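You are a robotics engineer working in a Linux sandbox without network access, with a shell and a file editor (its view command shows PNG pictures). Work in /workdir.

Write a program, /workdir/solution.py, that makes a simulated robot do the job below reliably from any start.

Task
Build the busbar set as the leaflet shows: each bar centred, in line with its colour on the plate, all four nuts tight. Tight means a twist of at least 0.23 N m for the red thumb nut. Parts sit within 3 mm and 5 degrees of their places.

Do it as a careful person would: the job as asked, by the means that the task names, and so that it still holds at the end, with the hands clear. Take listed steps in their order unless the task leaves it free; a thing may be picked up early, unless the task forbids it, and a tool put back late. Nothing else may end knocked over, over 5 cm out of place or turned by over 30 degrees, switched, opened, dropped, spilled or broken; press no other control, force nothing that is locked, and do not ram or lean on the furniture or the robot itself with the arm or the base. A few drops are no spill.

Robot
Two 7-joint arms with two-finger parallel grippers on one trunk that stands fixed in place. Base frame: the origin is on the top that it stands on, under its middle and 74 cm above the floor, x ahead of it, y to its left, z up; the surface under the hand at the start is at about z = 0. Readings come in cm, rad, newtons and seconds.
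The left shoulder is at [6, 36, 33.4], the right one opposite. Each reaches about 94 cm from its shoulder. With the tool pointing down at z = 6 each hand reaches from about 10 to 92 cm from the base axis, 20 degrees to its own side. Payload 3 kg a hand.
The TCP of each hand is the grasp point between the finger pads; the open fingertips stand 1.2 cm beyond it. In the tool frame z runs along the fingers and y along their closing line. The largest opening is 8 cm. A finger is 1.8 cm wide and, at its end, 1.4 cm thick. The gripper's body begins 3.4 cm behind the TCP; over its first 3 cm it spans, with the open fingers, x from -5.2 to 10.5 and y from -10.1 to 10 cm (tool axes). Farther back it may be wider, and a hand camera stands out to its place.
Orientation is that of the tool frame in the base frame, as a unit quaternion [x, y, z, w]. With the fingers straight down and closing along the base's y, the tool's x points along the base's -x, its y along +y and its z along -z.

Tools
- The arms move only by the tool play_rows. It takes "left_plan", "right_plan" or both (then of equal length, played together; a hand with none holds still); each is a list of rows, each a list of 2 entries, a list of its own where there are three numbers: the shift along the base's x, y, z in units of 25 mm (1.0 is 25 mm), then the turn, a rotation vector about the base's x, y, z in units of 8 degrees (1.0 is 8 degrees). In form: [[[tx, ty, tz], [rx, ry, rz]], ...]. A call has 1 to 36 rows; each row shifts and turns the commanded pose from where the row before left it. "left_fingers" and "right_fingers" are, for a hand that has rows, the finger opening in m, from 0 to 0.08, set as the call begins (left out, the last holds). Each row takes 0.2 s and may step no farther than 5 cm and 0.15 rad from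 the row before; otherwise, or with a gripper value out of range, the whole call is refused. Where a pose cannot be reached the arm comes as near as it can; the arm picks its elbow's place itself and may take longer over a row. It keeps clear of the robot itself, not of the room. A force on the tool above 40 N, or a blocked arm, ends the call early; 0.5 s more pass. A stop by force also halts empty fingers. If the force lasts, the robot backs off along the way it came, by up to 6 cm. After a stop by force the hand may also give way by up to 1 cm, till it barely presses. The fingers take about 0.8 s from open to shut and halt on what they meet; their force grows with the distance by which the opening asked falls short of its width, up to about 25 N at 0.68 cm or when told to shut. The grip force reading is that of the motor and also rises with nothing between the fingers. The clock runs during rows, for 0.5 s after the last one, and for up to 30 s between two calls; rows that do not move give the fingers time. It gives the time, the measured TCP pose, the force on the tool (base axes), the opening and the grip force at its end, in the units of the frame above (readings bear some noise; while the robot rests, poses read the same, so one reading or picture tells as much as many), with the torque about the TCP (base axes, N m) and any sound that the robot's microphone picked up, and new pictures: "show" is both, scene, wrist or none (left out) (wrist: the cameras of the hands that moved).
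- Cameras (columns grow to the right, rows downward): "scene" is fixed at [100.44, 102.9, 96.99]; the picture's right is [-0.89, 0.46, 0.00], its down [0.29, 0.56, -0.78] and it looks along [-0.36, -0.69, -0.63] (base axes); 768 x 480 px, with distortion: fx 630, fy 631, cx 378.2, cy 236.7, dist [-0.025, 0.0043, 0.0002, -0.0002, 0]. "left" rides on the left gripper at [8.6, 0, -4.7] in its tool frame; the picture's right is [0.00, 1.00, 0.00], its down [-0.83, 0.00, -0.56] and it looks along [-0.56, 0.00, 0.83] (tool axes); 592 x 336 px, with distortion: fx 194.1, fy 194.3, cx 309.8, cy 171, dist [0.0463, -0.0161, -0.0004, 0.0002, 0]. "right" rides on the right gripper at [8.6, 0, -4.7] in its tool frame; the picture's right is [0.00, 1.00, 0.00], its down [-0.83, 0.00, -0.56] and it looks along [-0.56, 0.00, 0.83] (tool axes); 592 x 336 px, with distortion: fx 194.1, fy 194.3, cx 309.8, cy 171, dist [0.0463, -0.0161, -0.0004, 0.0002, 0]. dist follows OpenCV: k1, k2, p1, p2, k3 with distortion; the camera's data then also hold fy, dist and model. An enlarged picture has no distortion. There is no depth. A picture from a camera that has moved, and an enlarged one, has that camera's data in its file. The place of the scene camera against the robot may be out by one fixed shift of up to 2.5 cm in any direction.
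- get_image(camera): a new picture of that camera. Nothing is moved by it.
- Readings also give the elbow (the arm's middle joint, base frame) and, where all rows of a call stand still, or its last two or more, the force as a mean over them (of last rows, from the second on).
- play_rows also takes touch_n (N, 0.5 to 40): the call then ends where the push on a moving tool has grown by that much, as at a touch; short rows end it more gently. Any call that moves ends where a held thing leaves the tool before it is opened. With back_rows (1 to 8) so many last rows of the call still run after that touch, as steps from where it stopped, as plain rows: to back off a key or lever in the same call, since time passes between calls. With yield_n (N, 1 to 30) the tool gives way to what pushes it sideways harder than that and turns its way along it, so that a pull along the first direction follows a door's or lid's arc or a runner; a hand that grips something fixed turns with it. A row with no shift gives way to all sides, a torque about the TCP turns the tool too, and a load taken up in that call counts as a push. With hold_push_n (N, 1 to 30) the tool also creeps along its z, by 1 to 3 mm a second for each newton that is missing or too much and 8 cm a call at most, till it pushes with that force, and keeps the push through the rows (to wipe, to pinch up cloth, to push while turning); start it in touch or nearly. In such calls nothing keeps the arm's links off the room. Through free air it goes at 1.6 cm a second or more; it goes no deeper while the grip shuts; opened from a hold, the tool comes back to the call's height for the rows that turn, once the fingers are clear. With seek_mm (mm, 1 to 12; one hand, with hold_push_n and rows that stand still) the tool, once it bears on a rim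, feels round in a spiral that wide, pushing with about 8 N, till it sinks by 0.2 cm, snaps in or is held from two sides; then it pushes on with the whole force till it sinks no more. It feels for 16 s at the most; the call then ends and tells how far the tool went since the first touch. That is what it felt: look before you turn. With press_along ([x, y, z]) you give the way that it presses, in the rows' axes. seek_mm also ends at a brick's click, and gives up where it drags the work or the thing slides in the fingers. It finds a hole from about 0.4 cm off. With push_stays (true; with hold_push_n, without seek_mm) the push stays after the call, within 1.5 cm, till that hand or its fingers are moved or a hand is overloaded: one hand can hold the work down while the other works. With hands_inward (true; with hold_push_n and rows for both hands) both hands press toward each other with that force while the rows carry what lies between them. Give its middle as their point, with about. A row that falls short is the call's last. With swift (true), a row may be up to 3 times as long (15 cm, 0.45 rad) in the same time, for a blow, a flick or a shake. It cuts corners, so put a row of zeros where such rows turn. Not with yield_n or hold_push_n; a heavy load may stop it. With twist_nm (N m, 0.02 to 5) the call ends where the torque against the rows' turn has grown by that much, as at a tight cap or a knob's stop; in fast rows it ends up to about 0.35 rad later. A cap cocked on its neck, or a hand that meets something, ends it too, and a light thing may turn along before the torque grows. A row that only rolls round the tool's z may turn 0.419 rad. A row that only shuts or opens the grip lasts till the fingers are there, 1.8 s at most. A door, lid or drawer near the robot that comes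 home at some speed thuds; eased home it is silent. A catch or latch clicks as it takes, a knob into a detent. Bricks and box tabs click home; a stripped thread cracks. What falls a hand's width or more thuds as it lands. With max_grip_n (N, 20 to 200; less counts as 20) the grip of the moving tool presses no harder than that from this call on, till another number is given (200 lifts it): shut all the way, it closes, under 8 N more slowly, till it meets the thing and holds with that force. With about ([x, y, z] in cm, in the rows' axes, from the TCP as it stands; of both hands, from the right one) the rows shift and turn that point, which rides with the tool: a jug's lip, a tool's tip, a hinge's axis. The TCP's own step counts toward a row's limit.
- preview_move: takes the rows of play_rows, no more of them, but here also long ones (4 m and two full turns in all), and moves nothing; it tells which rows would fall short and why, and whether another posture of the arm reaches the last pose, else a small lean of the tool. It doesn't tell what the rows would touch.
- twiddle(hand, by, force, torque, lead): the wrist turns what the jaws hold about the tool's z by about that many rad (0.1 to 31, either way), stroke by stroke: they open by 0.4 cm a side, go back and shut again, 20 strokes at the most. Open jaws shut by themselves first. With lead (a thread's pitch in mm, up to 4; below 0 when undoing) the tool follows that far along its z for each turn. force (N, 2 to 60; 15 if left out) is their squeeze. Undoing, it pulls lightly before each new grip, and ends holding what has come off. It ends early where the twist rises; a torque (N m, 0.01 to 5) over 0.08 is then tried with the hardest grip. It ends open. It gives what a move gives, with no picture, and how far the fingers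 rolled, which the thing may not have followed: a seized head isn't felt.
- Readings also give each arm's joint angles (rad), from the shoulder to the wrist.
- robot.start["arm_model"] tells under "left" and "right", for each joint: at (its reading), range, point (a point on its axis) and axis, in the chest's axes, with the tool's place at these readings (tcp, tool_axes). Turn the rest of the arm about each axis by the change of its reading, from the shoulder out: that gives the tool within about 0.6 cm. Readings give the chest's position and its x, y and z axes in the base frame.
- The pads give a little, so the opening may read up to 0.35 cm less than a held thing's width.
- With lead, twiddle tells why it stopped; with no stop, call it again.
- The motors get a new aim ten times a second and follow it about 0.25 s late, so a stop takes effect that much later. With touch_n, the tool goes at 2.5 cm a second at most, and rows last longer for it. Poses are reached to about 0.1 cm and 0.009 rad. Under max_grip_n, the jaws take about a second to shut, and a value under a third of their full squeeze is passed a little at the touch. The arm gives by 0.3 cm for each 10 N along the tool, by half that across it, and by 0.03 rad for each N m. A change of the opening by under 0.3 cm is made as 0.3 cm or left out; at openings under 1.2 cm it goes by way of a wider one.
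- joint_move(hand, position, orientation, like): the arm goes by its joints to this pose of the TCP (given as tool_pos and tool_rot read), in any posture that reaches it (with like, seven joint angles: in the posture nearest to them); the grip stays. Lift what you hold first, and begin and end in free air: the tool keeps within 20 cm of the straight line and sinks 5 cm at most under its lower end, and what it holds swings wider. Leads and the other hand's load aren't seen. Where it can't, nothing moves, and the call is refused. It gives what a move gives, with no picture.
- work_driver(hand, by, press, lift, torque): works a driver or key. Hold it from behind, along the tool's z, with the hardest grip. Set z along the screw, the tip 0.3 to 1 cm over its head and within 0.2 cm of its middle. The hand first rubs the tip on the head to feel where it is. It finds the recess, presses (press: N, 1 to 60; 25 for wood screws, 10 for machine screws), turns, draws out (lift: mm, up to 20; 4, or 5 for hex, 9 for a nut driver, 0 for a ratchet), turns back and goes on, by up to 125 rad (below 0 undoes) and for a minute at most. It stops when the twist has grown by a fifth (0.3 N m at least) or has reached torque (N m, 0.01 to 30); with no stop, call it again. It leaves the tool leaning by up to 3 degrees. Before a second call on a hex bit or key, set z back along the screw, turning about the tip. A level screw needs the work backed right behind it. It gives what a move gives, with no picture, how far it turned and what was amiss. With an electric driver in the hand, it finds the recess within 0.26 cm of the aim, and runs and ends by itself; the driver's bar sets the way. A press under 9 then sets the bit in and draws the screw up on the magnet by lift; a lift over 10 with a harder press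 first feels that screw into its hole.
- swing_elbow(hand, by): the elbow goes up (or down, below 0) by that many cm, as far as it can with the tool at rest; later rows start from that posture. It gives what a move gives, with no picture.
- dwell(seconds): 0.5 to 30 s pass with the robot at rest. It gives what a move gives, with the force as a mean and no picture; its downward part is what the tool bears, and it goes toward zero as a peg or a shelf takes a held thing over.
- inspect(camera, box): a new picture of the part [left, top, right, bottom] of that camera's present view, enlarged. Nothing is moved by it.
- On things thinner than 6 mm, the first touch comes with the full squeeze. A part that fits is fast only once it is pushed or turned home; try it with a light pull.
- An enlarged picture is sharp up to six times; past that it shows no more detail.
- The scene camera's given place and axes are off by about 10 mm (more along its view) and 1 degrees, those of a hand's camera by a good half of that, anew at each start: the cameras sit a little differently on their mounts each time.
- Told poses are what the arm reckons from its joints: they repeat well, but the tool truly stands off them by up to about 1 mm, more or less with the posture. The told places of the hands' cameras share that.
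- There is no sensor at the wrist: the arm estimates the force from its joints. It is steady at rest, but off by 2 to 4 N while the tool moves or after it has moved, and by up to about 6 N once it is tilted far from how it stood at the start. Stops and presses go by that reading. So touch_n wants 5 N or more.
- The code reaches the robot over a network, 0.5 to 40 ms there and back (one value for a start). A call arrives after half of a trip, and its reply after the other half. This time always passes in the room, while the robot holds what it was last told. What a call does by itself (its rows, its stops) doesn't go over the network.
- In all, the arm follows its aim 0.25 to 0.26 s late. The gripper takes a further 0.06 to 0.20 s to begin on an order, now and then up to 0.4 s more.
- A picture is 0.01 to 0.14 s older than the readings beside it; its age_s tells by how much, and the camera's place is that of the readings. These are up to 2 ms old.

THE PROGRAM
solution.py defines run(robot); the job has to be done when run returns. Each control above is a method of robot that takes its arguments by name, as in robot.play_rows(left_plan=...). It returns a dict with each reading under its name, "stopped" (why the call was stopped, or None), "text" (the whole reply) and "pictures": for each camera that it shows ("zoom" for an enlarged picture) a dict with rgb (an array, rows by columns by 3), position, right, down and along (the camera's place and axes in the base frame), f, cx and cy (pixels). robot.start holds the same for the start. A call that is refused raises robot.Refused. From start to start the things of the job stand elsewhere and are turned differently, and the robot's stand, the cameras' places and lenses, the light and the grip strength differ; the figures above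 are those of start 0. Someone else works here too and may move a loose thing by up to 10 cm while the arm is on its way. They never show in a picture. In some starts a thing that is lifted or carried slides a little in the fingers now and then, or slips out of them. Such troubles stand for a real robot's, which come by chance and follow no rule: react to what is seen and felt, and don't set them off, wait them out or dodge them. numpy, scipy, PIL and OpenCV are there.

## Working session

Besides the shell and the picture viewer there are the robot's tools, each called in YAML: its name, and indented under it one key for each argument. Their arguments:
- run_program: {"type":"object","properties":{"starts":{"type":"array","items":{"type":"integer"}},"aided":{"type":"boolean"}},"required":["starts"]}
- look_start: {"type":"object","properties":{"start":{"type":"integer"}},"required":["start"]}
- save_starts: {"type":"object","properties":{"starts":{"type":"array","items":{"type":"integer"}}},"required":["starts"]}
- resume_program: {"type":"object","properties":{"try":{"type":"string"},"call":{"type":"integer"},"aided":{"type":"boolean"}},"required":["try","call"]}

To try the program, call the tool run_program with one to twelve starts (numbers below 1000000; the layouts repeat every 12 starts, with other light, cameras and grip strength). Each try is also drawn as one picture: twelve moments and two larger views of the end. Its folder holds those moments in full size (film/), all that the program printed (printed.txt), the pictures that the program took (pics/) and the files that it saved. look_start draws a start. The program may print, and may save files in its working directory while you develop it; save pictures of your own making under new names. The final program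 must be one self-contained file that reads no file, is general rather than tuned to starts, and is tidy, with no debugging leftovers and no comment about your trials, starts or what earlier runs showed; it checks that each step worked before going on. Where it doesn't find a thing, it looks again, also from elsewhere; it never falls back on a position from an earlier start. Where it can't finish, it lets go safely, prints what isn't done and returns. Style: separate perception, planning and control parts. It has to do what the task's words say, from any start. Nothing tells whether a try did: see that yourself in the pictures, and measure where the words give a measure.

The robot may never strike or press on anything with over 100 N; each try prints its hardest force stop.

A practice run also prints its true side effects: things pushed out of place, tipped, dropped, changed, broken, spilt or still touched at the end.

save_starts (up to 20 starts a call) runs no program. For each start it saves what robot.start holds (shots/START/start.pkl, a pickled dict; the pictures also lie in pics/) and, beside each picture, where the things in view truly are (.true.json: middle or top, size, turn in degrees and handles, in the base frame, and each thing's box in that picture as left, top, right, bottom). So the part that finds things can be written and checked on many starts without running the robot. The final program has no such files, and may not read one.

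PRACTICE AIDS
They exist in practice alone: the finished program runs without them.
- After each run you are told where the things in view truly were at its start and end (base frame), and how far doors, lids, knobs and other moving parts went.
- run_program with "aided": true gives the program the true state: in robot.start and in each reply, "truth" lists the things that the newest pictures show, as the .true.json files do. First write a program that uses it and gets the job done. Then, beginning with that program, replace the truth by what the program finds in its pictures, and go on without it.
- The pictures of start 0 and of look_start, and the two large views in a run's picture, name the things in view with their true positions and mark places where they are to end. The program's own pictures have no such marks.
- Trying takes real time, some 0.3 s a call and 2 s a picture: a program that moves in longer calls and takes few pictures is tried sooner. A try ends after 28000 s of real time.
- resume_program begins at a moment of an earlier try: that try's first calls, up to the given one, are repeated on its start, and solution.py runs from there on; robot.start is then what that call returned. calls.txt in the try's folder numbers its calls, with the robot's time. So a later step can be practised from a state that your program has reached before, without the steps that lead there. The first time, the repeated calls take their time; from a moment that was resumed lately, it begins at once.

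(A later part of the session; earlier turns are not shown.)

```bash
cd /workdir && cat src/a_geometry.py src/c_control.py
```

```text
"""Builds the busbar set of the leaflet on its jig.

Parts of this file: geometry (poses and part models), perception (edge models fitted to the hand
cameras' pictures), control (arm moves), planning (seats and grasps) and the job itself.
Lengths are in cm and angles in degrees, but for twists (6-vectors), whose turn is in rad.
"""
import itertools
from collections import namedtuple

import cv2
import numpy as np
from scipy.optimize import least_squares
from scipy.spatial.transform import Rotation

# ======================================================================================
# Geometry
# ======================================================================================

X, Y, Z = np.eye(3)


def pose(xyz=(0, 0, 0), yaw=0.0, pitch=0.0, roll=0.0):
    """A 4 x 4 pose."""
    return frame(xyz, Rotation.from_euler("ZYX", [yaw, pitch, roll], degrees=True).as_matrix())


def frame(xyz, axes):
    result = np.eye(4)
    result[:3, :3], result[:3, 3] = axes, xyz
    return result


def inverse(p):
    return frame(-p[:3, :3].T @ p[:3, 3], p[:3, :3].T)


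def twist(v):
    return frame(v[:3], Rotation.from_rotvec(v[3:]).as_matrix())


def untwist(p):
    return np.r_[p[:3, 3], Rotation.from_matrix(p[:3, :3]).as_rotvec()]


def spread(xyz, degrees):
    """Six uncertainties or ranges, as a twist."""
    return np.r_[xyz, np.radians(degrees)].astype(float)


def carry(p, points):
    return np.asarray(points, float) @ p[:3, :3].T + p[:3, 3]


def raised(p, dz):
    return pose((0, 0, dz)) @ p


def gap(a, b):
    """Distance and angle between two poses."""
    d = untwist(inverse(a) @ b)
    return np.linalg.norm(d[:3]), np.degrees(np.linalg.norm(d[3:]))


def heading(p):
    return np.degrees(np.arctan2(p[1, 0], p[0, 0]))


def wrap(angle, period=360.0):
    return (angle + period / 2) % period - period / 2


def unit(v):
    return v / np.maximum(np.linalg.norm(v, axis=-1, keepdims=True), 1e-9)


Box = namedtuple("Box", "pose half")


def box_between(low, high):
    low, high = np.minimum(low, high), np.maximum(low, high)
    return Box(pose((low + high) / 2), (high - low) / 2)


def placed_boxes(boxes, p, margin=0.0):
    return [Box(p @ b.pose, b.half + margin) for b in boxes]


def hidden(points, eye, boxes):
    """Which points have one of the boxes between them and the eye."""
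    result = np.zeros(len(points), bool)
    for box in boxes:
        into = inverse(box.pose)
        start = carry(into, points)
        ray = carry(into, eye) - start
        ray[np.abs(ray) < 1e-9] = 1e-9
        a, b = (-box.half - start) / ray, (box.half - start) / ray
        enter, leave = np.minimum(a, b).max(1), np.maximum(a, b).min(1)
        result |= (enter < leave) & (leave > 0) & (enter < 1)
    return result


def separation(a, b):
    """How far apart two boxes are at least; below zero they overlap."""
    axes_a, axes_b = a.pose[:3, :3].T, b.pose[:3, :3].T
    crossed = np.cross(axes_a[:, None], axes_b[None]).reshape(-1, 3)
    axes = np.vstack([axes_a, axes_b, unit(crossed[np.linalg.norm(crossed, axis=1) > 0.05])])
    apart = np.abs(axes @ (a.pose[:3, 3] - b.pose[:3, 3]))
    return (apart - np.abs(axes @ axes_a.T) @ a.half - np.abs(axes @ axes_b.T) @ b.half).max()


def clearance(boxes, obstacles):
    near = [(a, b) for a in boxes for b in obstacles
            if np.linalg.norm(a.pose[:3, 3] - b.pose[:3, 3])
            < np.linalg.norm(a.half) + np.linalg.norm(b.half) + 3]
    return min([separation(a, b) for a, b in near] + [3.0])


class Shape:
    """A part's model: points along its edges, and boxes for what is opaque (solids), what is
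    coloured (paint) and what a hand can run into (bulk).

    The frame has its origin in the middle of the underside, x along the length and z up.
    """

    def __init__(self, name, size):
        self.name, self.size = name, np.array(size, float)
        self.edges = np.zeros((0, 13))      # point, direction, two face normals, weight
        self.posts, self.solids, self.paint = [], [], []
        self.bulk = [Box(pose(size[2] / 2 * Z), self.size / 2)]

    def line(self, a, b, face, other_face=None, weight=1.0, spacing=0.4):
        a, b = np.array(a, float), np.array(b, float)
        count = max(3, round(np.linalg.norm(b - a) / spacing))
        along = (np.arange(count)[:, None] + 0.75) / (count + 0.5)
        rest = np.r_[unit(b - a), unit(face), unit(face if other_face is None else other_face), weight]
        self.edges = np.vstack([self.edges, np.c_[a + along * (b - a), np.tile(rest, (count, 1))]])

    def ring(self, centre, radius, normal=Z, weight=1.0, count=16):
        first = np.cross(normal, X) if abs(normal[0]) < 0.5 else np.cross(normal, Y)
        angle = np.arange(count)[:, None] * 2 * np.pi / count
        out = np.cos(angle) * first + np.sin(angle) * np.cross(normal, first)
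        rest = np.tile(np.r_[normal, normal, weight], (count, 1))
        self.edges = np.vstack([self.edges, np.c_[centre + radius * out, np.cross(normal, out), rest]])

    def rectangle(self, centre, half_x, half_y, weight=1.0, spacing=0.4):
        """The outline of a flat mark that faces up."""
        for side in (-1, 1):
            self.line(centre + side * half_y * Y - half_x * X, centre + side * half_y * Y + half_x * X,
                      Z, None, weight, spacing)
            self.line(centre + side * half_x * X - half_y * Y, centre + side * half_x * X + half_y * Y,
                      Z, None, weight, spacing)

    def block(self, low, high, weights=(1, 1, 1), spacing=0.4):
        """A solid box with its twelve edges; the weights are for the edges along x, y and z."""
        box = box_between(low, high)
        self.solids.append(box)
        for axis, weight in enumerate(weights):
            along, first, second = np.roll(np.eye(3), -axis, axis=0)
            for a, b in itertools.product((-first, first), (-second, second)) if weight else ():
                middle = box.pose[:3, 3] + (a + b) * box.half
                self.line(middle - along * box.half, middle + along * box.half, a, b, weight, spacing)
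        return box

    def colour(self, name, low, high):
        self.paint.append((name, box_between(low, high)))

    def outline(self, eye):
        """Points, directions and weights of the edges that an eye (in this frame) can see."""
        sight = unit(eye - self.edges[:, :3])
        facing = np.maximum((sight * self.edges[:, 6:9]).sum(1), (sight * self.edges[:, 9:12]).sum(1))
        rows = [self.edges[facing > 0.12][:, [0, 1, 2, 3, 4, 5, 12]]]
        for x, y, radius, low, high in self.posts:
            to_eye = eye[:2] - (x, y)
            distance = np.linalg.norm(to_eye)
            if distance < 1.5 * radius:
                continue
            heights = np.linspace(low, high, max(3, round((high - low) / 0.35)))
            for side in (-1, 1):
                angle = np.arctan2(to_eye[1], to_eye[0]) + side * np.arccos(radius / distance)
                foot = (x + radius * np.cos(angle), y + radius * np.sin(angle), 0)
                rows.append(np.c_[foot + heights[:, None] * Z, np.tile([0, 0, 1, 1], (len(heights), 1))])
        rows = np.vstack(rows)
        rows = rows[~hidden(rows[:, :3], eye, placed_boxes(self.solids, np.eye(4), -0.04))]
        return rows[:, :3], rows[:, 3:6], rows[:, 6]

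    def swatches(self, eye):
        """Colour names and points on the coloured faces that an eye (in this frame) can see."""
        names, points = [], []
        for name, box in self.paint:
            centre = box.pose[:3, 3]
            for axis in range(3):
                face = centre + np.eye(3)[axis] * box.half * np.sign(eye[axis] - centre[axis])
                if box.half[axis - 1] * box.half[axis - 2] == 0 or \
                        unit(eye - face)[axis] * np.sign(eye[axis] - centre[axis]) < 0.3:
                    continue
                counts = np.where(np.arange(3) == axis, 1, np.clip(np.round(box.half * 1.6), 1, 12))
                steps = [(np.arange(n) + 0.5) / n * 2 - 1 for n in counts]
                grid = face + np.array(list(itertools.product(*steps))) * box.half
                points.append(grid)
                names += [name] * len(grid)
        return np.array(names), np.vstack(points) if points else np.zeros((0, 3))


# The set's measures. Heights on the jig count from the top of its plate.
PLATE_HEIGHT = 1.3
PITCH = 3.4
LANES = (np.arange(4) - 1.5) * PITCH
STUD_X, STUD_Y, STUD_TOP = 7.5, 8.5, 6.65
STUDS = [(a * STUD_X, b * STUD_Y) for b in (-1, 1) for a in (-1, 1)]
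PATCH_Y = -14.0
BAR_COLOURS = ("red", "yellow", "blue", "black")
BAR_SEAT, BARRIER_SEAT, CLAMP_SEAT, SHROUD_SEAT, NUT_SEAT = 1.8, 0.5, 3.0, 5.0, 5.4
THREAD_TOP, THREAD_PITCH = 6.1, 0.125
RACK_SEAT = 0.8


def jig_shape():
    jig = Shape("jig", (22.6, 33.0, 0))
    jig.rectangle(np.zeros(3), 9.6, 14.9, spacing=0.7)
    jig.rectangle(-0.7 * Z, 11.3, 16.5, weight=0.3, spacing=1.4)
    jig.solids.append(box_between((-9.6, -14.9, -1.3), (9.6, 14.9, 0)))
    for x in LANES:
        for y, half_x, half_y in ((PATCH_Y, 1.2, 0.9), (13.95, 0.8, 0.95)):
            jig.rectangle(np.array([x, y, 0]), half_x, half_y)
            jig.colour("mark", (x - half_x, y - half_y, 0), (x + half_x, y + half_y, 0))
    for y in (-5, 5):
        jig.block((-4.5, y - 0.6, 0), (4.5, y + 0.6, 1.4), (0.6, 0.6, 0), spacing=0.6)
        jig.colour("black", (-4.5, y - 0.6, 1.4), (4.5, y + 0.6, 1.4))
    for x, y in STUDS:
        jig.posts += [(x, y, 0.385, 0.4, 5.0), (x, y, 0.396, 5.4, 6.4)]
        jig.ring(np.array([x, y, STUD_TOP]), 0.3, weight=0.5, count=10)
        jig.solids.append(box_between((x - 0.3, y - 0.3, 0), (x + 0.3, y + 0.3, STUD_TOP)))
    jig.bulk = jig.solids + [box_between((-11.3, -16.5, -1.3), (11.3, 16.5, -0.7))]
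    return jig


def beam_shape(name, height, colour, slots_up):
    """A support or a clamp: a beam with a hole at each end and four slots across it."""
    beam = Shape(name, (17.6, 2.8, height))
    beam.block((-8.8, -1.4, 0), (8.8, 1.4, height), (1, 2, 1))
    beam.colour(colour, (-8.8, -1.4, 0), (8.8, 1.4, height))
    up, mouth = (Z, height) if slots_up else (-Z, 0.0)
    for side in (-1, 1):
        beam.ring(np.array([side * STUD_X, 0, height]), 0.455, weight=2)
        beam.ring(np.array([side * STUD_X, 0, 0]), 0.455, -Z, weight=2)
        for x in LANES:
            lip = np.array([x + side * 0.29, 0, mouth]) - 0.1 * up
            beam.line(lip - 1.4 * Y, lip + 1.4 * Y, up - side * X, -side * X, weight=0.5)
            for wall in (-1, 1):
                lip = np.array([x + side * 0.29, wall * 1.4, mouth])
                beam.line(lip - 0.1 * up, lip - 0.8 * up, wall * Y, weight=0.5)
    return beam


def bar_shape(colour):
    bar = Shape(colour + " bar", (26.0, 0.5, 2.0))
    bar.block((-13, -0.255, 0), (13, 0.255, 2.0), (1, 2, 1))
    for name, start, end in ((colour, -6.75, 6.75), ("copper", -13, -6.75), ("copper", 6.75, 13)):
        bar.colour(name, (start, -0.255, 0), (end, 0.255, 2.0))
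    for x, side in itertools.product((-6.75, 6.75), (-1, 1)):
        bar.line((x, -0.2, 1 + side), (x, 0.2, 1 + side), side * Z, weight=5)
        bar.line((x, side * 0.255, 0), (x, side * 0.255, 2), side * Y, weight=2)
    return bar


def barrier_shape():
    barrier = Shape("barrier", (13.2, 0.3, 4.5))
    barrier.block((-6.6, -0.155, 0), (6.6, 0.155, 4.5), (1, 3, 1), spacing=0.3)
    barrier.colour("green", (-6.6, -0.155, 0), (6.6, 0.155, 4.5))
    return barrier


def shroud_shape():
    shroud = Shape("shroud", (20.4, 17.6, 2.4))
    shroud.rectangle(0.38 * Z, 10.2, 8.8, weight=0.2, spacing=1.0)
    shroud.solids.append(box_between((-3, -0.8, 0.4), (3, 0.8, 2.2)))
    shroud.bulk = shroud.solids + [box_between((-10.2, -8.8, 0), (10.2, 8.8, 0.4))]
    shroud.colour("yellow", (-2.8, -0.6, 2.4), (2.8, 0.6, 2.4))
    for side in (-1, 1):
        shroud.rectangle(np.array([0, side * 7.2, 0.43]), 4.5, 1.0)
        shroud.colour("yellow", (-4.5, side * 6.2, 0.43), (4.5, side * 8.2, 0.43))
        shroud.line((-2.7, side * 0.8, 2.2), (2.7, side * 0.8, 2.2), Z + side * Y, weight=0.7)
        shroud.line((side * 3, -0.6, 2.2), (side * 3, 0.6, 2.2), Z + side * X, weight=0.7)
        for end in (-1, 1):
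            shroud.ring(np.array([end * STUD_Y, side * STUD_X, 0.38]), 0.5, weight=0.2, count=12)
    return shroud


def nut_shape():
    nut = Shape("nut", (2.9, 2.9, 1.6))
    for face, normal in ((1.6, Z), (0.0, -Z)):
        nut.ring(face * Z + 0.04 * normal, 0.43, normal, count=24)
        nut.ring(face * Z + 0.04 * normal, 0.56, normal, count=24)
        nut.ring(face * Z, 1.4, normal, weight=0.4, count=36)
    nut.solids.append(box_between((-1.0, -1.0, 0), (1.0, 1.0, 1.6)))
    for x, y in (X[:2], Y[:2]):
        nut.colour("red", (0.65 * x - 0.6 * y, 0.65 * y - 0.6 * x, 1.6), (1.3 * x + 0.6 * y, 1.3 * y + 0.6 * x, 1.6))
        nut.colour("red", (-0.65 * x - 0.6 * y, -0.65 * y - 0.6 * x, 1.6), (0.6 * y - 1.3 * x, 0.6 * x - 1.3 * y, 1.6))
    return nut


def leaflet_shape():
    """The leaflet's board, which leans back towards +y, with its ruled lines."""
    leaflet = Shape("leaflet", (41.6, 0, 0))
    board = pose(roll=60.5)
    lines = [((-20.8, y), (20.8, y)) for y in (0.7, 10.15, 18.8, 27.3)]
    lines += [((x, 0.7), (x, 27.3)) for x in (-20.8, 0, 20.8)]
    lines += [((x, 1.7), (x, 8.65)) for x in (5.05, 15.05)] + [((5.05, y), (15.05, y)) for y in (1.7, 8.65)]
    for a, b in lines:
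        leaflet.line(carry(board, (*a, 0)), carry(board, (*b, 0)), board[:3, 2], spacing=1.0,
                     weight=3 if 5 < a[0] < 16 else 1)
    leaflet.solids = leaflet.bulk = [Box(board @ pose((0, 16, -3)), np.array([20.8, 16, 3]))]
    return leaflet


def rack_shape():
    """The rack in which the bars and barriers stand; they run along its x."""
    rack = Shape("rack", (13.0, 30.0, 1.6))
    rack.block((-6.5, -15, 0), (6.5, 15, RACK_SEAT))
    for x in (-5, 5):
        rack.block((x - 0.8, -15, 0), (x + 0.8, 15, 1.6))
    rack.bulk = rack.solids
    return rack


def column_shape():
    """The foot of an arm, with the room that the robot keeps round it."""
    column = Shape("column", (24.0, 24.0, 45.0))
    column.bulk = [Box(pose(22.5 * Z, yaw), np.array([12.0, 5.0, 22.5])) for yaw in (0, 45, 90, 135)]
    return column


JIG, LEAFLET, RACK, COLUMN = jig_shape(), leaflet_shape(), rack_shape(), column_shape()
SUPPORT = beam_shape("support", 2.6, "brown", True)
CLAMP = beam_shape("clamp", 2.0, "grey", False)
BARS = {colour: bar_shape(colour) for colour in BAR_COLOURS}
BARRIER, SHROUD, NUT = barrier_shape(), shroud_shape(), nut_shape()


def finger_boxes(opening):
    """The two fingers in the tool's frame: the tip of each, and its thicker root."""
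    inner = opening / 2
    return [box_between((-half_x, side * (inner + near), top), (half_x, side * (inner + far), end))
            for side in (-1, 1)
            for half_x, near, far, top, end in ((0.95, 0.0, 1.45, -0.7, 1.2), (1.1, 0.3, 2.7, -5.0, -0.7))]


def hand_boxes(opening):
    """The fingers, the rail that they run on, and the wrist with its camera."""
    return finger_boxes(opening) + [box_between((-2.8, -10.3, -12), (2.8, 10.3, -3.5)),
                                    box_between((-5.3, -2.4, -12), (11.0, 2.4, -4.2))]

# ======================================================================================
# Control
# ======================================================================================

FLIP = pose(pitch=180)              # turns an upright frame into the tool's, and back
SHOULDER_X, SHOULDER_Y = 6.0, 36.0
EMPTY = 0.08                        # shut fingers that hold nothing read less than this
STILL = [[0, 0, 0], [0, 0, 0]]

# Close to its own foot an arm needs its hand tucked in under the wrist, one way round or the other.
# For each posture: the tool's heading against the arm when the last joint is in the middle of its range,
# and the place (distance from the shoulder's axis, height) and joints at which the arm changes over.
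Posture = namedtuple("Posture", "middle radius height joints")
PLAIN = Posture(-45, 36, 15, [-0.28, -0.19, 0.0, 2.85, 0.0, 0.48, -0.79])
TUCKED = [Posture(87, 27, 12, [-1.26, 0.22, 1.12, 2.61, 2.7, -0.47, -1.1]),
          Posture(183, 27, 12, [0.71, 0.22, -1.12, 2.61, -2.7, -0.47, -0.47])]
CHANGE_AZIMUTH = 16


def downward(xyz, yaw, tilt=0.0):
    """A tool pose with the fingers down; a tilt turns its camera towards the vertical."""
    return pose(xyz, yaw) @ FLIP @ pose(pitch=tilt)


class Arm:
    """One arm with its gripper and its camera."""

    def __init__(self, robot, side):
        self.robot, self.side = robot, side
        self.sign = 1 if side == "left" else -1
        self.mount, self.balance = np.eye(4), np.ones(3)
        self.camera_places, self.posture = [], PLAIN
        lens = robot.start["pictures"][side]
        self.lens = lens["f"], np.array([lens["cx"], lens["cy"]]), lens.get("dist", (0, 0))
        self.picture_size = np.array(lens["rgb"].shape[1::-1])
        self.take(robot.start)

    def take(self, reply):
        """Takes over the readings of a reply; true if the call ran to its end."""
        self.reply = reply
        self.pose = frame(reply[self.side + "_tool_pos"],
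                          Rotation.from_quat(reply[self.side + "_tool_rot"]).as_matrix())
        self.opening = reply[self.side + "_grip_width"]
        self.force = np.array(reply[self.side + "_wrist_force"])
        self.joints = reply[self.side + "_joint angles"]
        self.pictured = False
        return not reply["stopped"]

    def polar(self, p):
        """A pose's distance from the shoulder's axis, and its azimuth."""
        x, y = p[:2, 3] - (SHOULDER_X, self.sign * SHOULDER_Y)
        return np.hypot(x, y), np.degrees(np.arctan2(y, x))

    def winding(self, p, posture):
        """How far a tool pose turns the last joint from the middle of its range."""
        return wrap(heading(p @ FLIP) - self.polar(p)[1] - self.sign * posture.middle)

    def posture_for(self, p):
        if self.polar(p)[0] > (31.5 if self.posture is PLAIN else 32.5):
            return PLAIN
        return min(TUCKED, key=lambda posture: abs(self.winding(p, posture)) - 30 * (posture is self.posture))

    def gate(self, posture):
        """The pose at which the arm takes up a posture, or leaves it."""
        shoulder = pose((SHOULDER_X, self.sign * SHOULDER_Y, 0), self.sign * CHANGE_AZIMUTH)
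        return shoulder @ downward((posture.radius, 0, posture.height), self.sign * posture.middle)

    def change_posture(self, posture):
        gate = self.gate(posture)
        done = self.take(self.robot.joint_move(hand=self.side, position=gate[:3, 3].tolist(), like=posture.joints,
                                               orientation=Rotation.from_matrix(gate[:3, :3]).as_quat().tolist()))
        self.posture = min([PLAIN] + TUCKED, key=lambda p: abs(p.joints[4] - self.joints[4]))
        return done

    def rows_through(self, targets, step, turn_step=8.0):
        """Rows that lead through the poses, turning the way round that the wrist allows."""
        path = [self.pose]
        wound = self.sign * (np.degrees(self.joints[6]) + 45)
        wound += wrap(self.winding(self.pose, self.posture) - wound)
        for target in targets:
            start = path[-1]
            spin = self.winding(target, self.posture) - wound + self.polar(target)[1] - self.polar(start)[1]
            if abs(wrap(spin)) < 10:
                spin = wrap(spin)
            wound += spin - self.polar(target)[1] + self.polar(start)[1]
            lean = Rotation.from_matrix((pose(yaw=-spin) @ target)[:3, :3] @ start[:3, :3].T).as_rotvec()
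            shift = target[:3, 3] - start[:3, 3]
            count = int(np.ceil(max(np.linalg.norm(shift) / step,
                                    np.hypot(spin, np.degrees(np.linalg.norm(lean))) / turn_step, 1e-6)))
            shares = np.r_[np.arange(0.5, count), count] / count if step > 1 and count > 1 \
                else np.arange(1, count + 1) / count
            path += [frame(start[:3, 3] + t * shift, pose(yaw=spin * t)[:3, :3]
                           @ Rotation.from_rotvec(lean * t).as_matrix() @ start[:3, :3]) for t in shares]
        # The robot rounds each row, so every row makes up for what those before it left out.
        rows, place, axes = [], self.pose[:3, 3], self.pose[:3, :3]
        for p in path[1:]:
            shift = np.round(p[:3, 3] - place, 2)
            turn = np.round(Rotation.from_matrix(p[:3, :3] @ axes.T).as_rotvec(), 3)
            place, axes = place + shift, Rotation.from_rotvec(turn).as_matrix() @ axes
            rows.append([(shift / 2.5).tolist(), (np.degrees(turn) / 8).tolist()])
        return rows

    def play(self, rows, opening=None, **options):
        if opening is not None:
            options[self.side + "_fingers"] = float(np.clip(opening, 0, 8)) / 100
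        for first in range(0, len(rows), 36):
            if not self.take(self.robot.play_rows(**{self.side + "_plan": rows[first:first + 36]}, **options)):
                return False
        return True

    def move(self, *targets, step=4.0, opening=None):
        """Goes through the poses and comes to rest; true if nothing stopped it."""
        return self.play(self.rows_through(targets, step) + [STILL], opening)

    def feel(self, target, force=8.0, step=0.5):
        """Goes slowly to the pose; false if it touched something on the way."""
        return self.play(self.rows_through([target], step) + [STILL], touch_n=force)

    def rise(self, height, step=2.0):
        return height <= 0 or self.move(raised(self.pose, height), step=step)

    def lower(self, level, force=7.0, step=0.3):
        """Goes straight down to this height; false if it touched something on the way."""
        return self.feel(raised(self.pose, level - self.pose[2, 3]), force, step)

    def seek(self, width):
        """Presses lightly and feels round till the held part sinks."""
        self.play([STILL] * 3, hold_push_n=8, seek_mm=10 * width)

    def screw(self, angle, torque):
        """Turns a nut down (rad); returns how far, and whether the twist rose to the torque."""
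        self.take(self.robot.twiddle(hand=self.side, by=float(np.clip(angle, 0.1, 31)), force=15, torque=torque,
                                     lead=10 * THREAD_PITCH))
        return self.reply.get("fingers rolled", 0.0), "torque asked" in (self.reply["stopped"] or "")

    def is_at(self, p):
        distance, angle = gap(self.pose, p)
        return distance < 0.4 and angle < 2.0

    def set_fingers(self, opening):
        return self.play([STILL], opening)

    def fingers(self, margin=0.1):
        return placed_boxes(finger_boxes(self.opening), self.pose, margin)

    def box_around(self, points):
        """The part of the camera's picture that shows these points."""
        focal, centre, dist = self.lens
        local = carry(inverse(self.pose @ self.camera_place() @ self.mount), points)
        flat = (local[:, :2] / np.maximum(local[:, 2:], 0.5)).clip(-1.7, 1.7)
        square = (flat ** 2).sum(1, keepdims=True).clip(0, 3)
        pixels = centre + focal * flat * (1 + dist[0] * square + dist[1] * square ** 2)
        half = np.clip(np.ptp(pixels, axis=0) / 2 + 8, self.picture_size / 10, self.picture_size / 2)
        middle = np.clip((pixels.min(0) + pixels.max(0)) / 2, half, self.picture_size - half)
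        return np.r_[middle - half, middle + half]

    def camera_place(self):
        first = self.camera_places[0]
        return first @ twist(np.mean([untwist(inverse(first) @ p) for p in self.camera_places], axis=0))

    def look(self, points=None):
        """A new picture, enlarged to the points if any are given. The camera's told place is finer
        than the tool's reading, so it also sharpens the tool's pose."""
        box = np.r_[0, 0, self.picture_size] if points is None else self.box_around(points)
        picture = self.robot.inspect(camera=self.side, box=[int(v) for v in box])["pictures"]["zoom"]
        view = View(picture, self.mount, self.balance)
        if not self.pictured:
            self.camera_places.append(inverse(self.pose) @ view.told)
        self.pose, self.pictured = view.told @ inverse(self.camera_place()), True
        view.blockers = self.fingers()
        return view
```

```bash
cd /workdir && cat src/b_perception.py src/d_planning.py
```

```text
# ======================================================================================
# Perception
# ======================================================================================

# What a fit gave: the pose, the share of the visible edges that the picture bears out, the share of
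# the coloured faces that have their colour, how much of the part was in view, and the pose's error.
Fit = namedtuple("Fit", "pose quality colour seen error")

DIRECTIONS = 8


def ramp(value, zero, one):
    return np.clip((value - zero) / (one - zero), 0, 1)


class View:
    """A picture without distortion, with the place of its camera."""

    def __init__(self, picture, mount, balance, blockers=()):
        axes = np.array([picture[k] for k in ("right", "down", "along")], float).T
        self.told = frame(picture["position"], Rotation.from_matrix(axes).as_matrix())
        self.camera = self.told @ mount
        self.focal, self.centre = picture["f"], np.array([picture["cx"], picture["cy"]])
        self.image = cv2.GaussianBlur((picture["rgb"] * balance).astype(np.float32), (0, 0), 0.8)
        self.size = np.array(self.image.shape[1::-1])
        self.blockers = list(blockers)
        self.slopes = [cv2.Sobel(self.image, cv2.CV_32F, *d, scale=0.125) for d in ((1, 0), (0, 1))]
        self.noise = max(0.7, float(np.percentile(np.linalg.norm(self.slopes[0][::2, ::2], axis=2), 40)))
        self.cache = {}

    @property
    def eye(self):
        return self.camera[:3, 3]

    def project(self, points):
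        """Pixels and depths of points of the base frame."""
        local = carry(inverse(self.camera), points)
        depth = np.maximum(local[..., 2], 1e-3)
        return self.centre + self.focal * local[..., :2] / depth[..., None], depth

    def contains(self, pixels, border=3):
        return ((pixels > border) & (pixels < self.size - 1 - border)).all(-1)

    def sample(self, pixels, image=None):
        pixels = pixels.astype(np.float32)
        return cv2.remap(self.image if image is None else image, pixels[..., 0], pixels[..., 1],
                         cv2.INTER_LINEAR)

    def colour_map(self, name):
        """For each pixel, from 0 to 1, how well it has the named colour."""
        if "hsv" not in self.cache:
            self.cache["hsv"] = cv2.split(cv2.cvtColor(self.image / 255, cv2.COLOR_RGB2HSV))
        hue, saturation, value = self.cache["hsv"]

        def tint(middle, width, least):
            return ramp(np.abs(wrap(hue - middle)), 1.6 * width, width) * ramp(saturation, 0.6 * least, least) \
                * ramp(value, 0.08, 0.16)

        makers = {
            "red": lambda: tint(2, 11, 0.35),
            "brown": lambda: tint(12, 8, 0.3),
            "copper": lambda: tint(22, 6, 0.45),
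            "yellow": lambda: tint(52, 11, 0.55),
            "green": lambda: tint(100, 27, 0.22),
            "blue": lambda: tint(222, 25, 0.42),
            "black": lambda: ramp(value / np.percentile(value, 65), 0.55, 0.4) * ramp(saturation, 0.55, 0.35),
            "grey": lambda: np.maximum(ramp(saturation, 0.16, 0.08), tint(225, 45, 0.01) * ramp(saturation, 0.4, 0.3))
            * ramp(value, 0.12, 0.2),
            "mark": lambda: np.max([self.colour_map(c) for c in BAR_COLOURS], axis=0),
        }
        if name not in self.cache:
            self.cache[name] = makers[name]().astype(np.float32)
        return self.cache[name]

    def edge_maps(self, radius):
        """For each direction of an edge's normal, from 0 to 1, how clear an edge lies within the radius."""
        if radius not in self.cache:
            if radius:
                kernel = np.ones((2 * radius + 1,) * 2, np.uint8)
                maps = [cv2.blur(cv2.dilate(m, kernel), kernel.shape) for m in self.edge_maps(0)]
            else:
                angles = np.arange(DIRECTIONS) * np.pi / DIRECTIONS
                across = [np.linalg.norm(float(np.cos(a)) * self.slopes[0] + float(np.sin(a)) * self.slopes[1], axis=2)
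                          for a in angles]
                clear = [np.maximum(across[k] - across[k - DIRECTIONS // 2] - self.noise, 0)
                         for k in range(DIRECTIONS)]
                maps = [c / (c + 5 * self.noise) for c in clear]
            self.cache[radius] = np.array(maps, np.float32)
        return self.cache[radius]

    def edges_of(self, shape, p, blockers):
        """The shape's visible edge points (in its own frame), their normals in the picture, their
        weights, and the share of its outline that they make up."""
        points, directions, weights = shape.outline(carry(inverse(p), self.eye))
        world = carry(p, points)
        pixels, depth = self.project(world)
        along = self.project(carry(p, points + 0.01 * directions))[0] - pixels
        keep = self.contains(pixels) & (depth > 1) & ~hidden(world, self.eye, self.blockers + list(blockers))
        keep &= np.linalg.norm(along, axis=1) > 0.15 * 0.01 * self.focal / depth
        normals = unit(along[keep])[:, ::-1] * (-1, 1)
        return points[keep], normals, weights[keep], weights[keep].sum() / max(weights.sum(), 1e-9)

    def swatches_of(self, shape, p, blockers):
        names, points = shape.swatches(carry(inverse(p), self.eye))
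        world = carry(p, points)
        keep = self.contains(self.project(world)[0]) & ~hidden(world, self.eye, self.blockers + list(blockers))
        return names[keep], points[keep]

    def colour_share(self, names, world):
        pixels = np.round(self.project(world)[0]).astype(int).clip(0, self.size - 1)
        return float(np.mean([self.colour_map(n)[v, u] for n, (u, v) in zip(names, pixels)] or [0]))

    def nearest_edges(self, pixels, normals, reach):
        """How far along each normal the picture's edge lies, and whether there is one within reach."""
        steps = np.arange(-int(2 * reach.max()) - 3, int(2 * reach.max()) + 4) / 2
        line = pixels[:, None] + steps[None, :, None] * normals[:, None]
        sideways = 1.3 * normals[:, None, ::-1] * (-1, 1)
        profile = sum(self.sample(line + k * sideways) for k in (-1, 0, 1)) / 3
        slope = np.linalg.norm(profile[:, 2:] - profile[:, :-2], axis=2)
        before, here, after = slope[:, :-2], slope[:, 1:-1], slope[:, 2:]
        offset = steps[2:-2] + 0.25 * (before - after) / np.minimum(before - 2 * here + after, -1e-6)
        peak = (here > before) & (here >= after) & (here > 1.8 * self.noise) & (np.abs(offset) <= reach[:, None])
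        merit = np.where(peak, here / (1 + (1.5 * offset / reach[:, None]) ** 2), 0)
        rows, best = np.arange(len(pixels)), merit.argmax(1)
        return np.where(merit[rows, best] > 0, offset[rows, best], 0), merit[rows, best] > 0


def search(view, shape, p, span, step, blockers=(), about=(0, 0, 0)):
    """The pose on a grid round p (span and step: twists about a point of the part) that fits best."""
    points, normals, weights, _ = view.edges_of(shape, p, blockers)
    if len(points) < 12:
        return p
    thin = slice(None, None, len(points) // 260 + 1)
    points, normals, weights = points[thin], normals[thin], weights[thin]
    names, spots = (part[::2] for part in view.swatches_of(shape, p, blockers))
    colours = sorted(set(names))
    layer = np.r_[np.round(np.arctan2(normals[:, 1], normals[:, 0]) / np.pi * DIRECTIONS) % DIRECTIONS,
                  [DIRECTIONS + colours.index(n) for n in names]].astype(int)
    weights = np.r_[weights / weights.sum(), np.full(len(spots), 0.3 / max(len(spots), 1))]
    points = np.vstack([points, spots]) - about
    pivot = p @ pose(about)
    depth = np.median(view.project(carry(pivot, points))[1])
    moving = span > 0
    for _ in range(2):
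        ranges = [np.arange(-round(s / d), round(s / d) + 1) * d if s else [0.0] for s, d in zip(span, step)]
        grid = np.array(list(itertools.product(*ranges)))
        moved = points @ Rotation.from_rotvec(grid[:, 3:]).as_matrix().transpose(0, 2, 1) + grid[:, None, :3]
        pixels = np.round(view.project(carry(pivot, moved))[0]).clip(-1, view.size).astype(int)
        radius = int(np.clip(round(0.45 * step[:3][moving[:3]].max() * view.focal / depth), 0, 6))
        maps = np.concatenate([view.edge_maps(radius)] + [view.colour_map(c)[None] for c in colours])
        inside = pixels.clip(0, view.size - 1)
        values = np.where((inside == pixels).all(-1), maps[layer, inside[..., 1], inside[..., 0]], 0.2)
        pivot = pivot @ twist(grid[(values @ weights).argmax()])
        span, step = np.where(moving, step, 0), step / 3
    return pivot @ inverse(pose(about))


def refine(views, shape, p, doubt, blockers=(), prior=None, reaches=(3.5, 2.5, 2.0, 2.0)):
    """Fits the shape's edges to those of the pictures. doubt: how far it may be from the prior pose."""
    prior = p if prior is None else prior
    for reach in reaches:
        found, seen = [], []
        for view in views:
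            points, normals, weights, share = view.edges_of(shape, p, blockers)
            if len(points) < 8:
                continue
            pixels, depth = view.project(carry(p, points))
            grain = np.hypot(1, 0.02 * view.focal / depth)
            offset, hit = view.nearest_edges(pixels, normals, reach * grain)
            found.append((view, points, normals, weights, pixels + offset[:, None] * normals, hit, grain))
            seen.append(share)
        if not found:
            return Fit(p, 0.0, 0.0, 0.0, doubt)
        for _ in range(3):
            information = np.diag(doubt ** -2.0)
            pull = -untwist(inverse(prior) @ p) / doubt ** 2
            agreed = total = 0.0
            for view, points, normals, weights, targets, hit, grain in found:
                pixels, depth = view.project(carry(p, points))
                miss = ((pixels - targets) * normals).sum(1) / grain
                slope = np.c_[view.focal * normals, -((pixels - view.centre) * normals).sum(1)]
                slope = slope / (depth * grain)[:, None] @ view.camera[:3, :3].T @ p[:3, :3]
                jacobian = np.c_[slope, np.cross(points, slope)]
                trust = hit * weights / (1 + (miss / (0.25 * reach)) ** 2)
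                information += jacobian.T @ (trust[:, None] * jacobian)
                pull -= jacobian.T @ (trust * miss)
                agreed += weights @ (hit & (np.abs(miss) < 0.9))
                total += weights.sum()
            p = p @ twist(np.linalg.solve(information, pull))
    names, spots = views[0].swatches_of(shape, p, blockers)
    return Fit(p, agreed / total, views[0].colour_share(names, carry(p, spots)), max(seen),
               np.sqrt(np.diag(np.linalg.inv(information))))


def coloured_places(view, shape, rest, middle, radius, count):
    """Poses, best first, at which the colours of a shape that lies like `rest` show from above."""
    boxes = [(name, rest @ box.pose, np.abs(rest[:3, :3]) @ box.half) for name, box in shape.paint]
    height = np.median([p[2, 3] + half[2] for _, p, half in boxes])
    extent = max(np.linalg.norm(np.abs(p[:2, 3]) + half[:2]) for _, p, half in boxes) + 1.5
    cell = 0.4 if shape is JIG else 0.25
    half_kernel, half_map = round(extent / cell), round((radius + extent) / cell)
    cells = np.stack(np.meshgrid(*[np.arange(-half_map, half_map + 1) * cell] * 2), -1)
    pixels = view.project(np.dstack([cells + middle[:2], np.full(cells.shape[:2], height)]))[0]
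    maps = {name: view.sample(pixels.clip(-9, 2000), view.colour_map(name)) for name, _, _ in boxes}
    crop = slice(half_map - half_kernel, half_map + half_kernel + 1)
    best, best_yaw = np.zeros(cells.shape[:2], np.float32), np.zeros(cells.shape[:2])
    for yaw in np.arange(0, 180, 5.0) if shape is not NUT else (0.0,):
        local = cells[crop, crop] @ pose(yaw=yaw)[:2, :2]
        score = 0
        for name, image in maps.items():
            outside = np.min([(np.abs(local - p[:2, 3]) - half[:2]).max(-1) for n, p, half in boxes if n == name], 0)
            inner, band = ramp(outside, cell, -cell / 2), (outside > 0.4) & (outside < 1.4)
            kernel = inner / inner.sum() - 0.6 * band / band.sum()
            score = score + cv2.filter2D(image, -1, kernel.astype(np.float32), borderType=cv2.BORDER_CONSTANT)
        score = score / len(maps)
        best_yaw[score > best] = yaw
        best = np.maximum(best, score)
    best[np.linalg.norm(cells, axis=-1) > radius] = 0
    places = []
    while len(places) < count and best.max() > 0.15:
        at = np.unravel_index(best.argmax(), best.shape)
        places.append(pose(np.r_[cells[at] + middle[:2], 0], best_yaw[at]) @ rest)
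        local = np.abs((cells - cells[at]) @ pose(yaw=best_yaw[at])[:2, :2])
        best[(local[..., 0] < max(2.2, 0.5 * extent)) & (local[..., 1] < 2.2)] = 0
    return places


def level_twist(p, shift, turn):
    """A range or doubt for a part that lies flat, whichever of its axes is up: a shift in the plane
    and a turn about the vertical."""
    up = np.round(np.abs(p[2, :3]))
    return spread(shift * (1 - up), turn * up)


def fit_lying(view, shape, p, span, blockers=()):
    """Fits a part that lies on a level surface within `span` cm of the pose p."""
    turn = 0 if shape is NUT and abs(p[2, 2]) > 0.5 else min(6.0, 4 * span)
    p = search(view, shape, p, level_twist(p, span, turn), spread([span / 8] * 3, [max(turn, 1) / 3] * 3), blockers)
    return refine([view], shape, p, spread([0.1] * 3, [0.3] * 3) + level_twist(p, 3, 3 * turn), blockers)


def fit_held(view, shape, tool, hold):
    """Fits a part between the fingers. The pads fix three of its freedoms; in the others it may have slid."""
    def in_part(shifts, degrees):
        axes = np.round(np.abs(hold[:3, :3]))
        return spread(axes @ shifts, axes @ degrees)

    p, turning = tool @ inverse(hold), 0.4 if shape is NUT else 1
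    slid = search(view, shape, p, in_part((1.5, 0, 1.05), (0, 16, 0)) * turning, spread([0.15] * 3, [2] * 3),
                  about=hold[:3, 3])
    slid = refine([view], shape, slid, in_part((0.3, 0.07, 0.15), (0.5, 1.0, 0.5)))
    stayed = refine([view], shape, p, in_part((0.04, 0.07, 0.05), (0.5, 0.3, 0.5)))
    return slid if slid.quality > stayed.quality + 0.05 else stayed


def merit(fit):
    return fit.quality * min(1.0, fit.colour / 0.7) * min(1.0, fit.seen / 0.6)


def locate(view, shape, rest, middle, radius, blockers=(), count=6):
    """Fits, best first, of the parts of this shape that lie like `rest` within the radius."""
    fits = [fit_lying(view, shape, p, 1.0 if shape is NUT else 2.4, blockers)
            for p in coloured_places(view, shape, rest, np.asarray(middle, float), radius, count)]
    return distinct(shape, fits)


def distinct(shape, fits):
    """The fits, best first, without those that overlap a better one."""
    kept = []
    for fit in sorted(fits, key=merit, reverse=True):
        body = body_box(shape, fit.pose, 0.6 if shape.size[1] < 1 else -0.3)
        if all(separation(body, body_box(shape, other.pose)) > 0 for other in kept):
            kept.append(fit)
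    return kept


def body_box(shape, p, margin=0.0):
    return Box(p @ pose(shape.size[2] / 2 * Z), shape.size / 2 + margin)


def corners(shape, p, margin):
    box = body_box(shape, p, margin)
    return carry(box.pose, np.array(list(itertools.product((-1, 1), repeat=3))) * box.half)


def find_jig(view, middle):
    """The jig in a picture of a camera that is not yet calibrated; its plain patches are towards -y."""
    doubt = spread((2, 2, 1), (2, 2, 10))
    fits = []
    for p in coloured_places(view, JIG, pose(PLATE_HEIGHT * Z), np.asarray(middle, float), 25, 3):
        p = search(view, JIG, p, spread((2, 2, 0.9), (0, 0, 4)), spread((0.4, 0.4, 0.45), (1, 1, 2)))
        fits += [refine([view], JIG, p @ pose(yaw=yaw), doubt, reaches=(5, 4, 3, 2, 2)) for yaw in (0, 180)]
    return max(fits, key=merit, default=None)


def find_leaflet(view, jig):
    """The leaflet, which stands behind the jig."""
    p = search(view, LEAFLET, jig @ pose((-18, 0, -PLATE_HEIGHT), 90), spread((16, 7, 0), (0, 0, 16)),
               spread((0.7, 0.7, 0.7), (2, 2, 2)))
    return refine([view], LEAFLET, p, spread((2, 2, 0.2), (1, 0.3, 5)))


def plate_balance(view, jig):
    """Gains for the three channels that make the jig's plate grey."""
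    spots = [(x, y, 0) for x in np.linspace(-8, 8, 9) for y in (-11.5, -2.5, 0, 2.5, 11.5)]
    pixels = view.project(carry(jig, spots))[0]
    colours = view.sample(pixels[view.contains(pixels)][None])[0]
    colours = colours[np.argsort(colours.sum(1))[:max(5, len(colours) * 2 // 3)]]
    return 1 / np.median(colours / colours.mean(1, keepdims=True), axis=0)


def lane_colours(view, jig):
    """The colours of the plate's patches, lane by lane."""
    offsets = np.array([(x, y, 0) for x in (-0.6, 0, 0.6) for y in (-0.4, 0, 0.4)])
    share = {(colour, x): view.colour_share([colour] * len(offsets), carry(jig, offsets + (x, PATCH_Y, 0)))
             for colour in BAR_COLOURS for x in LANES}
    return max(itertools.permutations(BAR_COLOURS), key=lambda order: sum(share[k] for k in zip(order, LANES)))


def solve_mount(sightings, jig):
    """The camera's true place against its told one, and the jig's pose.

    sightings: pairs of the camera's told pose and the jig's pose in the camera's frame.
    """
    def unpack(x):
        return twist(x[:6]), pose((x[6], x[7], PLATE_HEIGHT), x[8], x[9], x[10])

    def misses(x):
        mount, where = unpack(x)
        each = [untwist(inverse(where) @ told @ mount @ seen) / spread([0.03] * 3, [0.1] * 3)
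                for told, seen in sightings]
        return np.concatenate(each + [x[:6] / spread([0.6] * 3, [1.0] * 3), x[9:] / 0.1])

    solved = least_squares(misses, np.r_[np.zeros(6), jig[:2, 3], heading(jig), 0, 0], loss="soft_l1")
    return (*unpack(solved.x), float(np.sqrt(np.mean(solved.fun ** 2))))



# ======================================================================================
# Planning
# ======================================================================================

# A place on the jig: the part's pose there, and the height at which its underside can first catch.
Seat = namedtuple("Seat", "name shape pose entry")
Part = namedtuple("Part", "shape pose merit")
# How an upright part is held: places of the TCP along it (best first), its height, the width between
# the pads, and how much wider the fingers may go in its seat.
Grip = namedtuple("Grip", "places height width spare")
Grasp = namedtuple("Grasp", "arm part hold opening room")     # hold: the tool's pose in the part's frame

GRIPS = {
    SUPPORT: Grip((0, -3.4, 3.4, -5.5, 5.5), 2.75, 2.8, 0.7),
    BARRIER: Grip((0, -3, 3, -4.5, 4.5), 4.65, 0.3, 1.0),
    CLAMP: Grip((-1.7, 1.7, -5.4, 5.4), 2.2, 2.8, 0.8),
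    SHROUD: Grip((0,), 1.9, 1.6, 1.2),
    NUT: Grip((0,), 1.55, 2.9, 0.9),
    **{bar: Grip((0, -3, 3), 1.9, 0.5, 1.0) for bar in BARS.values()},
}
TRANSIT = 16.0          # the height at which an empty hand crosses the table
CARRY = 10.0            # the height of a carried part's underside, clear of all that stands on the jig
SWEEP = 14.5            # how far the hand or a carried part stands out from the TCP
PARKS = {"left": downward((45, 48, 30), -45), "right": downward((45, -48, 30), 45)}
COLUMNS = [Part(COLUMN, pose((SHOULDER_X, side * SHOULDER_Y, 0)), 1) for side in (-1, 1)]

# Poses from which a hand overlooks the table: a first round, and a second one from other sides.
LOOKOUTS = [
    {"left": [downward((60, 10, 21), 0, 22), downward((44, 31, 21), 0, 22)],
     "right": [downward((60, -14, 21), 0, 22), downward((54, -38, 21), 0, 22), downward((38, -46, 21), 0, 22)]},
    {"left": [downward((60, 12, 21), -90, 22), downward((42, 32, 21), -90, 22), downward((50, 5, 24), -150, 15)],
     "right": [downward((60, -10, 21), 90, 22), downward((56, -36, 21), 90, 22), downward((40, -42, 21), 90, 22)]},
]


def plan_seats(colours):
    """The seats in the leaflet's order; the nuts go crosswise."""
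    sides = (("right", -STUD_Y), ("left", STUD_Y))
    return ([Seat(f"{side} support", SUPPORT, pose((0, y, 0)), STUD_TOP) for side, y in sides]
            + [Seat(f"{colour} bar", BARS[colour], pose((x, 0, BAR_SEAT), 90), SUPPORT.size[2])
               for colour, x in zip(colours, LANES)]
            + [Seat(f"barrier {k + 1}", BARRIER, pose(((k - 1) * PITCH, 0, BARRIER_SEAT), 90), SUPPORT.size[2])
               for k in range(3)]
            + [Seat(f"{side} clamp", CLAMP, pose((0, y, CLAMP_SEAT)), STUD_TOP) for side, y in sides]
            + [Seat("shroud", SHROUD, pose((0, 0, SHROUD_SEAT), 90), STUD_TOP)]
            + [Seat(f"nut {k + 1}", NUT, pose((*STUDS[stud], THREAD_TOP)), STUD_TOP)
               for k, stud in enumerate((3, 0, 1, 2))])


def stock_rest(shape):
    """How a part lies before it is used: upright, on the table or in the rack."""
    return pose(RACK_SEAT * Z) if shape.size[1] < 1 else np.eye(4)


def plan_rack(parts):
    """The rack, from the row of bars and barriers that stand in it."""
    thin = [part for part in parts if part.shape.size[1] < 1]
    rows = [[p.pose for p in thin if abs((inverse(first.pose) @ p.pose)[0, 3]) < 3
             and abs(wrap(heading(p.pose) - heading(first.pose), 180)) < 4] for first in thin]
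    row = max(rows, key=len, default=[])
    across = [(inverse(row[0]) @ p)[1, 3] for p in row]
    return [Part(RACK, raised(row[0] @ pose((min(across) + max(across)) / 2 * Y), -RACK_SEAT), 1)] if row else []


def turns(shape):
    """The turns about its z that leave a part as it was."""
    return [pose(yaw=yaw) for yaw in range(0, 360, 30 if shape is NUT else 180)]


def bulk_of(parts):
    return [box for part in parts for box in placed_boxes(part.shape.bulk, part.pose)]


def solids_of(parts):
    return [box for part in parts for box in placed_boxes(part.shape.solids, part.pose)]


def consistent(parts, fixed):
    """The parts without those that would have to lie inside a fixed thing, or inside a surer part."""
    kept = []
    for part in sorted(parts, key=lambda p: (p.merit > 0.7 and p.shape is not NUT, p.merit), reverse=True):
        if clearance(bulk_of([part]), bulk_of(fixed + kept)) > -0.12:
            kept.append(part)
    return kept


def strain(arm, tool):
    """How awkward a tool pose is for an arm: 0 for easy ones, about 1 at its limits."""
    posture = arm.posture_for(tool)
    winding = abs(arm.winding(tool, posture))
    return (ramp(winding, 95, 160) + winding / 1000 + max(0.0, (arm.polar(tool)[0] - 45) / 40) ** 2
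            + 0.1 * (posture is not PLAIN))


def plan_grasps(arms, part, obstacles):
    """The ways to take a part, best first."""
    grip, ranked = GRIPS[part.shape], []
    for turn, (rank, place) in itertools.product(turns(part.shape), enumerate(grip.places)):
        turned, hold = part._replace(pose=part.pose @ turn), downward((place, 0, grip.height), 0)
        for opening in (grip.width + 1.3, grip.width + 0.9, grip.width + 0.55):
            hand = placed_boxes(hand_boxes(opening), turned.pose @ hold)
            room = min(clearance(hand[:4], obstacles), clearance(hand[4:], obstacles) - 0.4)
            if room > 0.3:
                break
        ranked += [(8 * max(0.3 - room, 0) + 0.1 * abs(place) + strain(arm, turned.pose @ hold),
                    Grasp(arm, turned, hold, opening, room)) for arm in arms]
    return [grasp for _, grasp in sorted(ranked, key=lambda entry: entry[0])]


def plan_turn(arm, shape, goal, hold, obstacles):
    """Which way round the part best goes to its goal."""
    def cost(turn):
        tool = goal @ turn @ hold
        return strain(arm, tool) - min(clearance(placed_boxes(hand_boxes(0), tool), obstacles), 2.0)
    return min(turns(shape), key=cost)


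def plan_route(start, goal, height, leaflet):
    """Poses that lead up to the height, round the front of the leaflet, and down to the goal."""
    route = [raised(p, max(0.0, height - p[2, 3])) for p in (start, goal)]
    distance, angle = gap(*route)
    if leaflet is not None and (distance > 15 or angle > 60):
        front = carry(leaflet, [(side * LEAFLET.size[0] / 2, 5.5, 0) for side in (-1, 1)])[:, 0].max() + SWEEP
        route[1:1] = [pose((front - p[0, 3]) * X) @ p for p in route if p[0, 3] < front]
    route = [start] + route + [goal]
    return [b for a, b in zip(route, route[1:]) if max(gap(a, b)) > 0.001] or [goal]


def overview(arm, tool):
    """The pose from which the hand's camera looks down on what the tool would grasp."""
    posture = arm.posture_for(tool)
    height, tilt = (TRANSIT, 14) if posture is PLAIN else (posture.height, 0)
    return downward((*tool[:2, 3], height), heading(tool @ FLIP), tilt)
```

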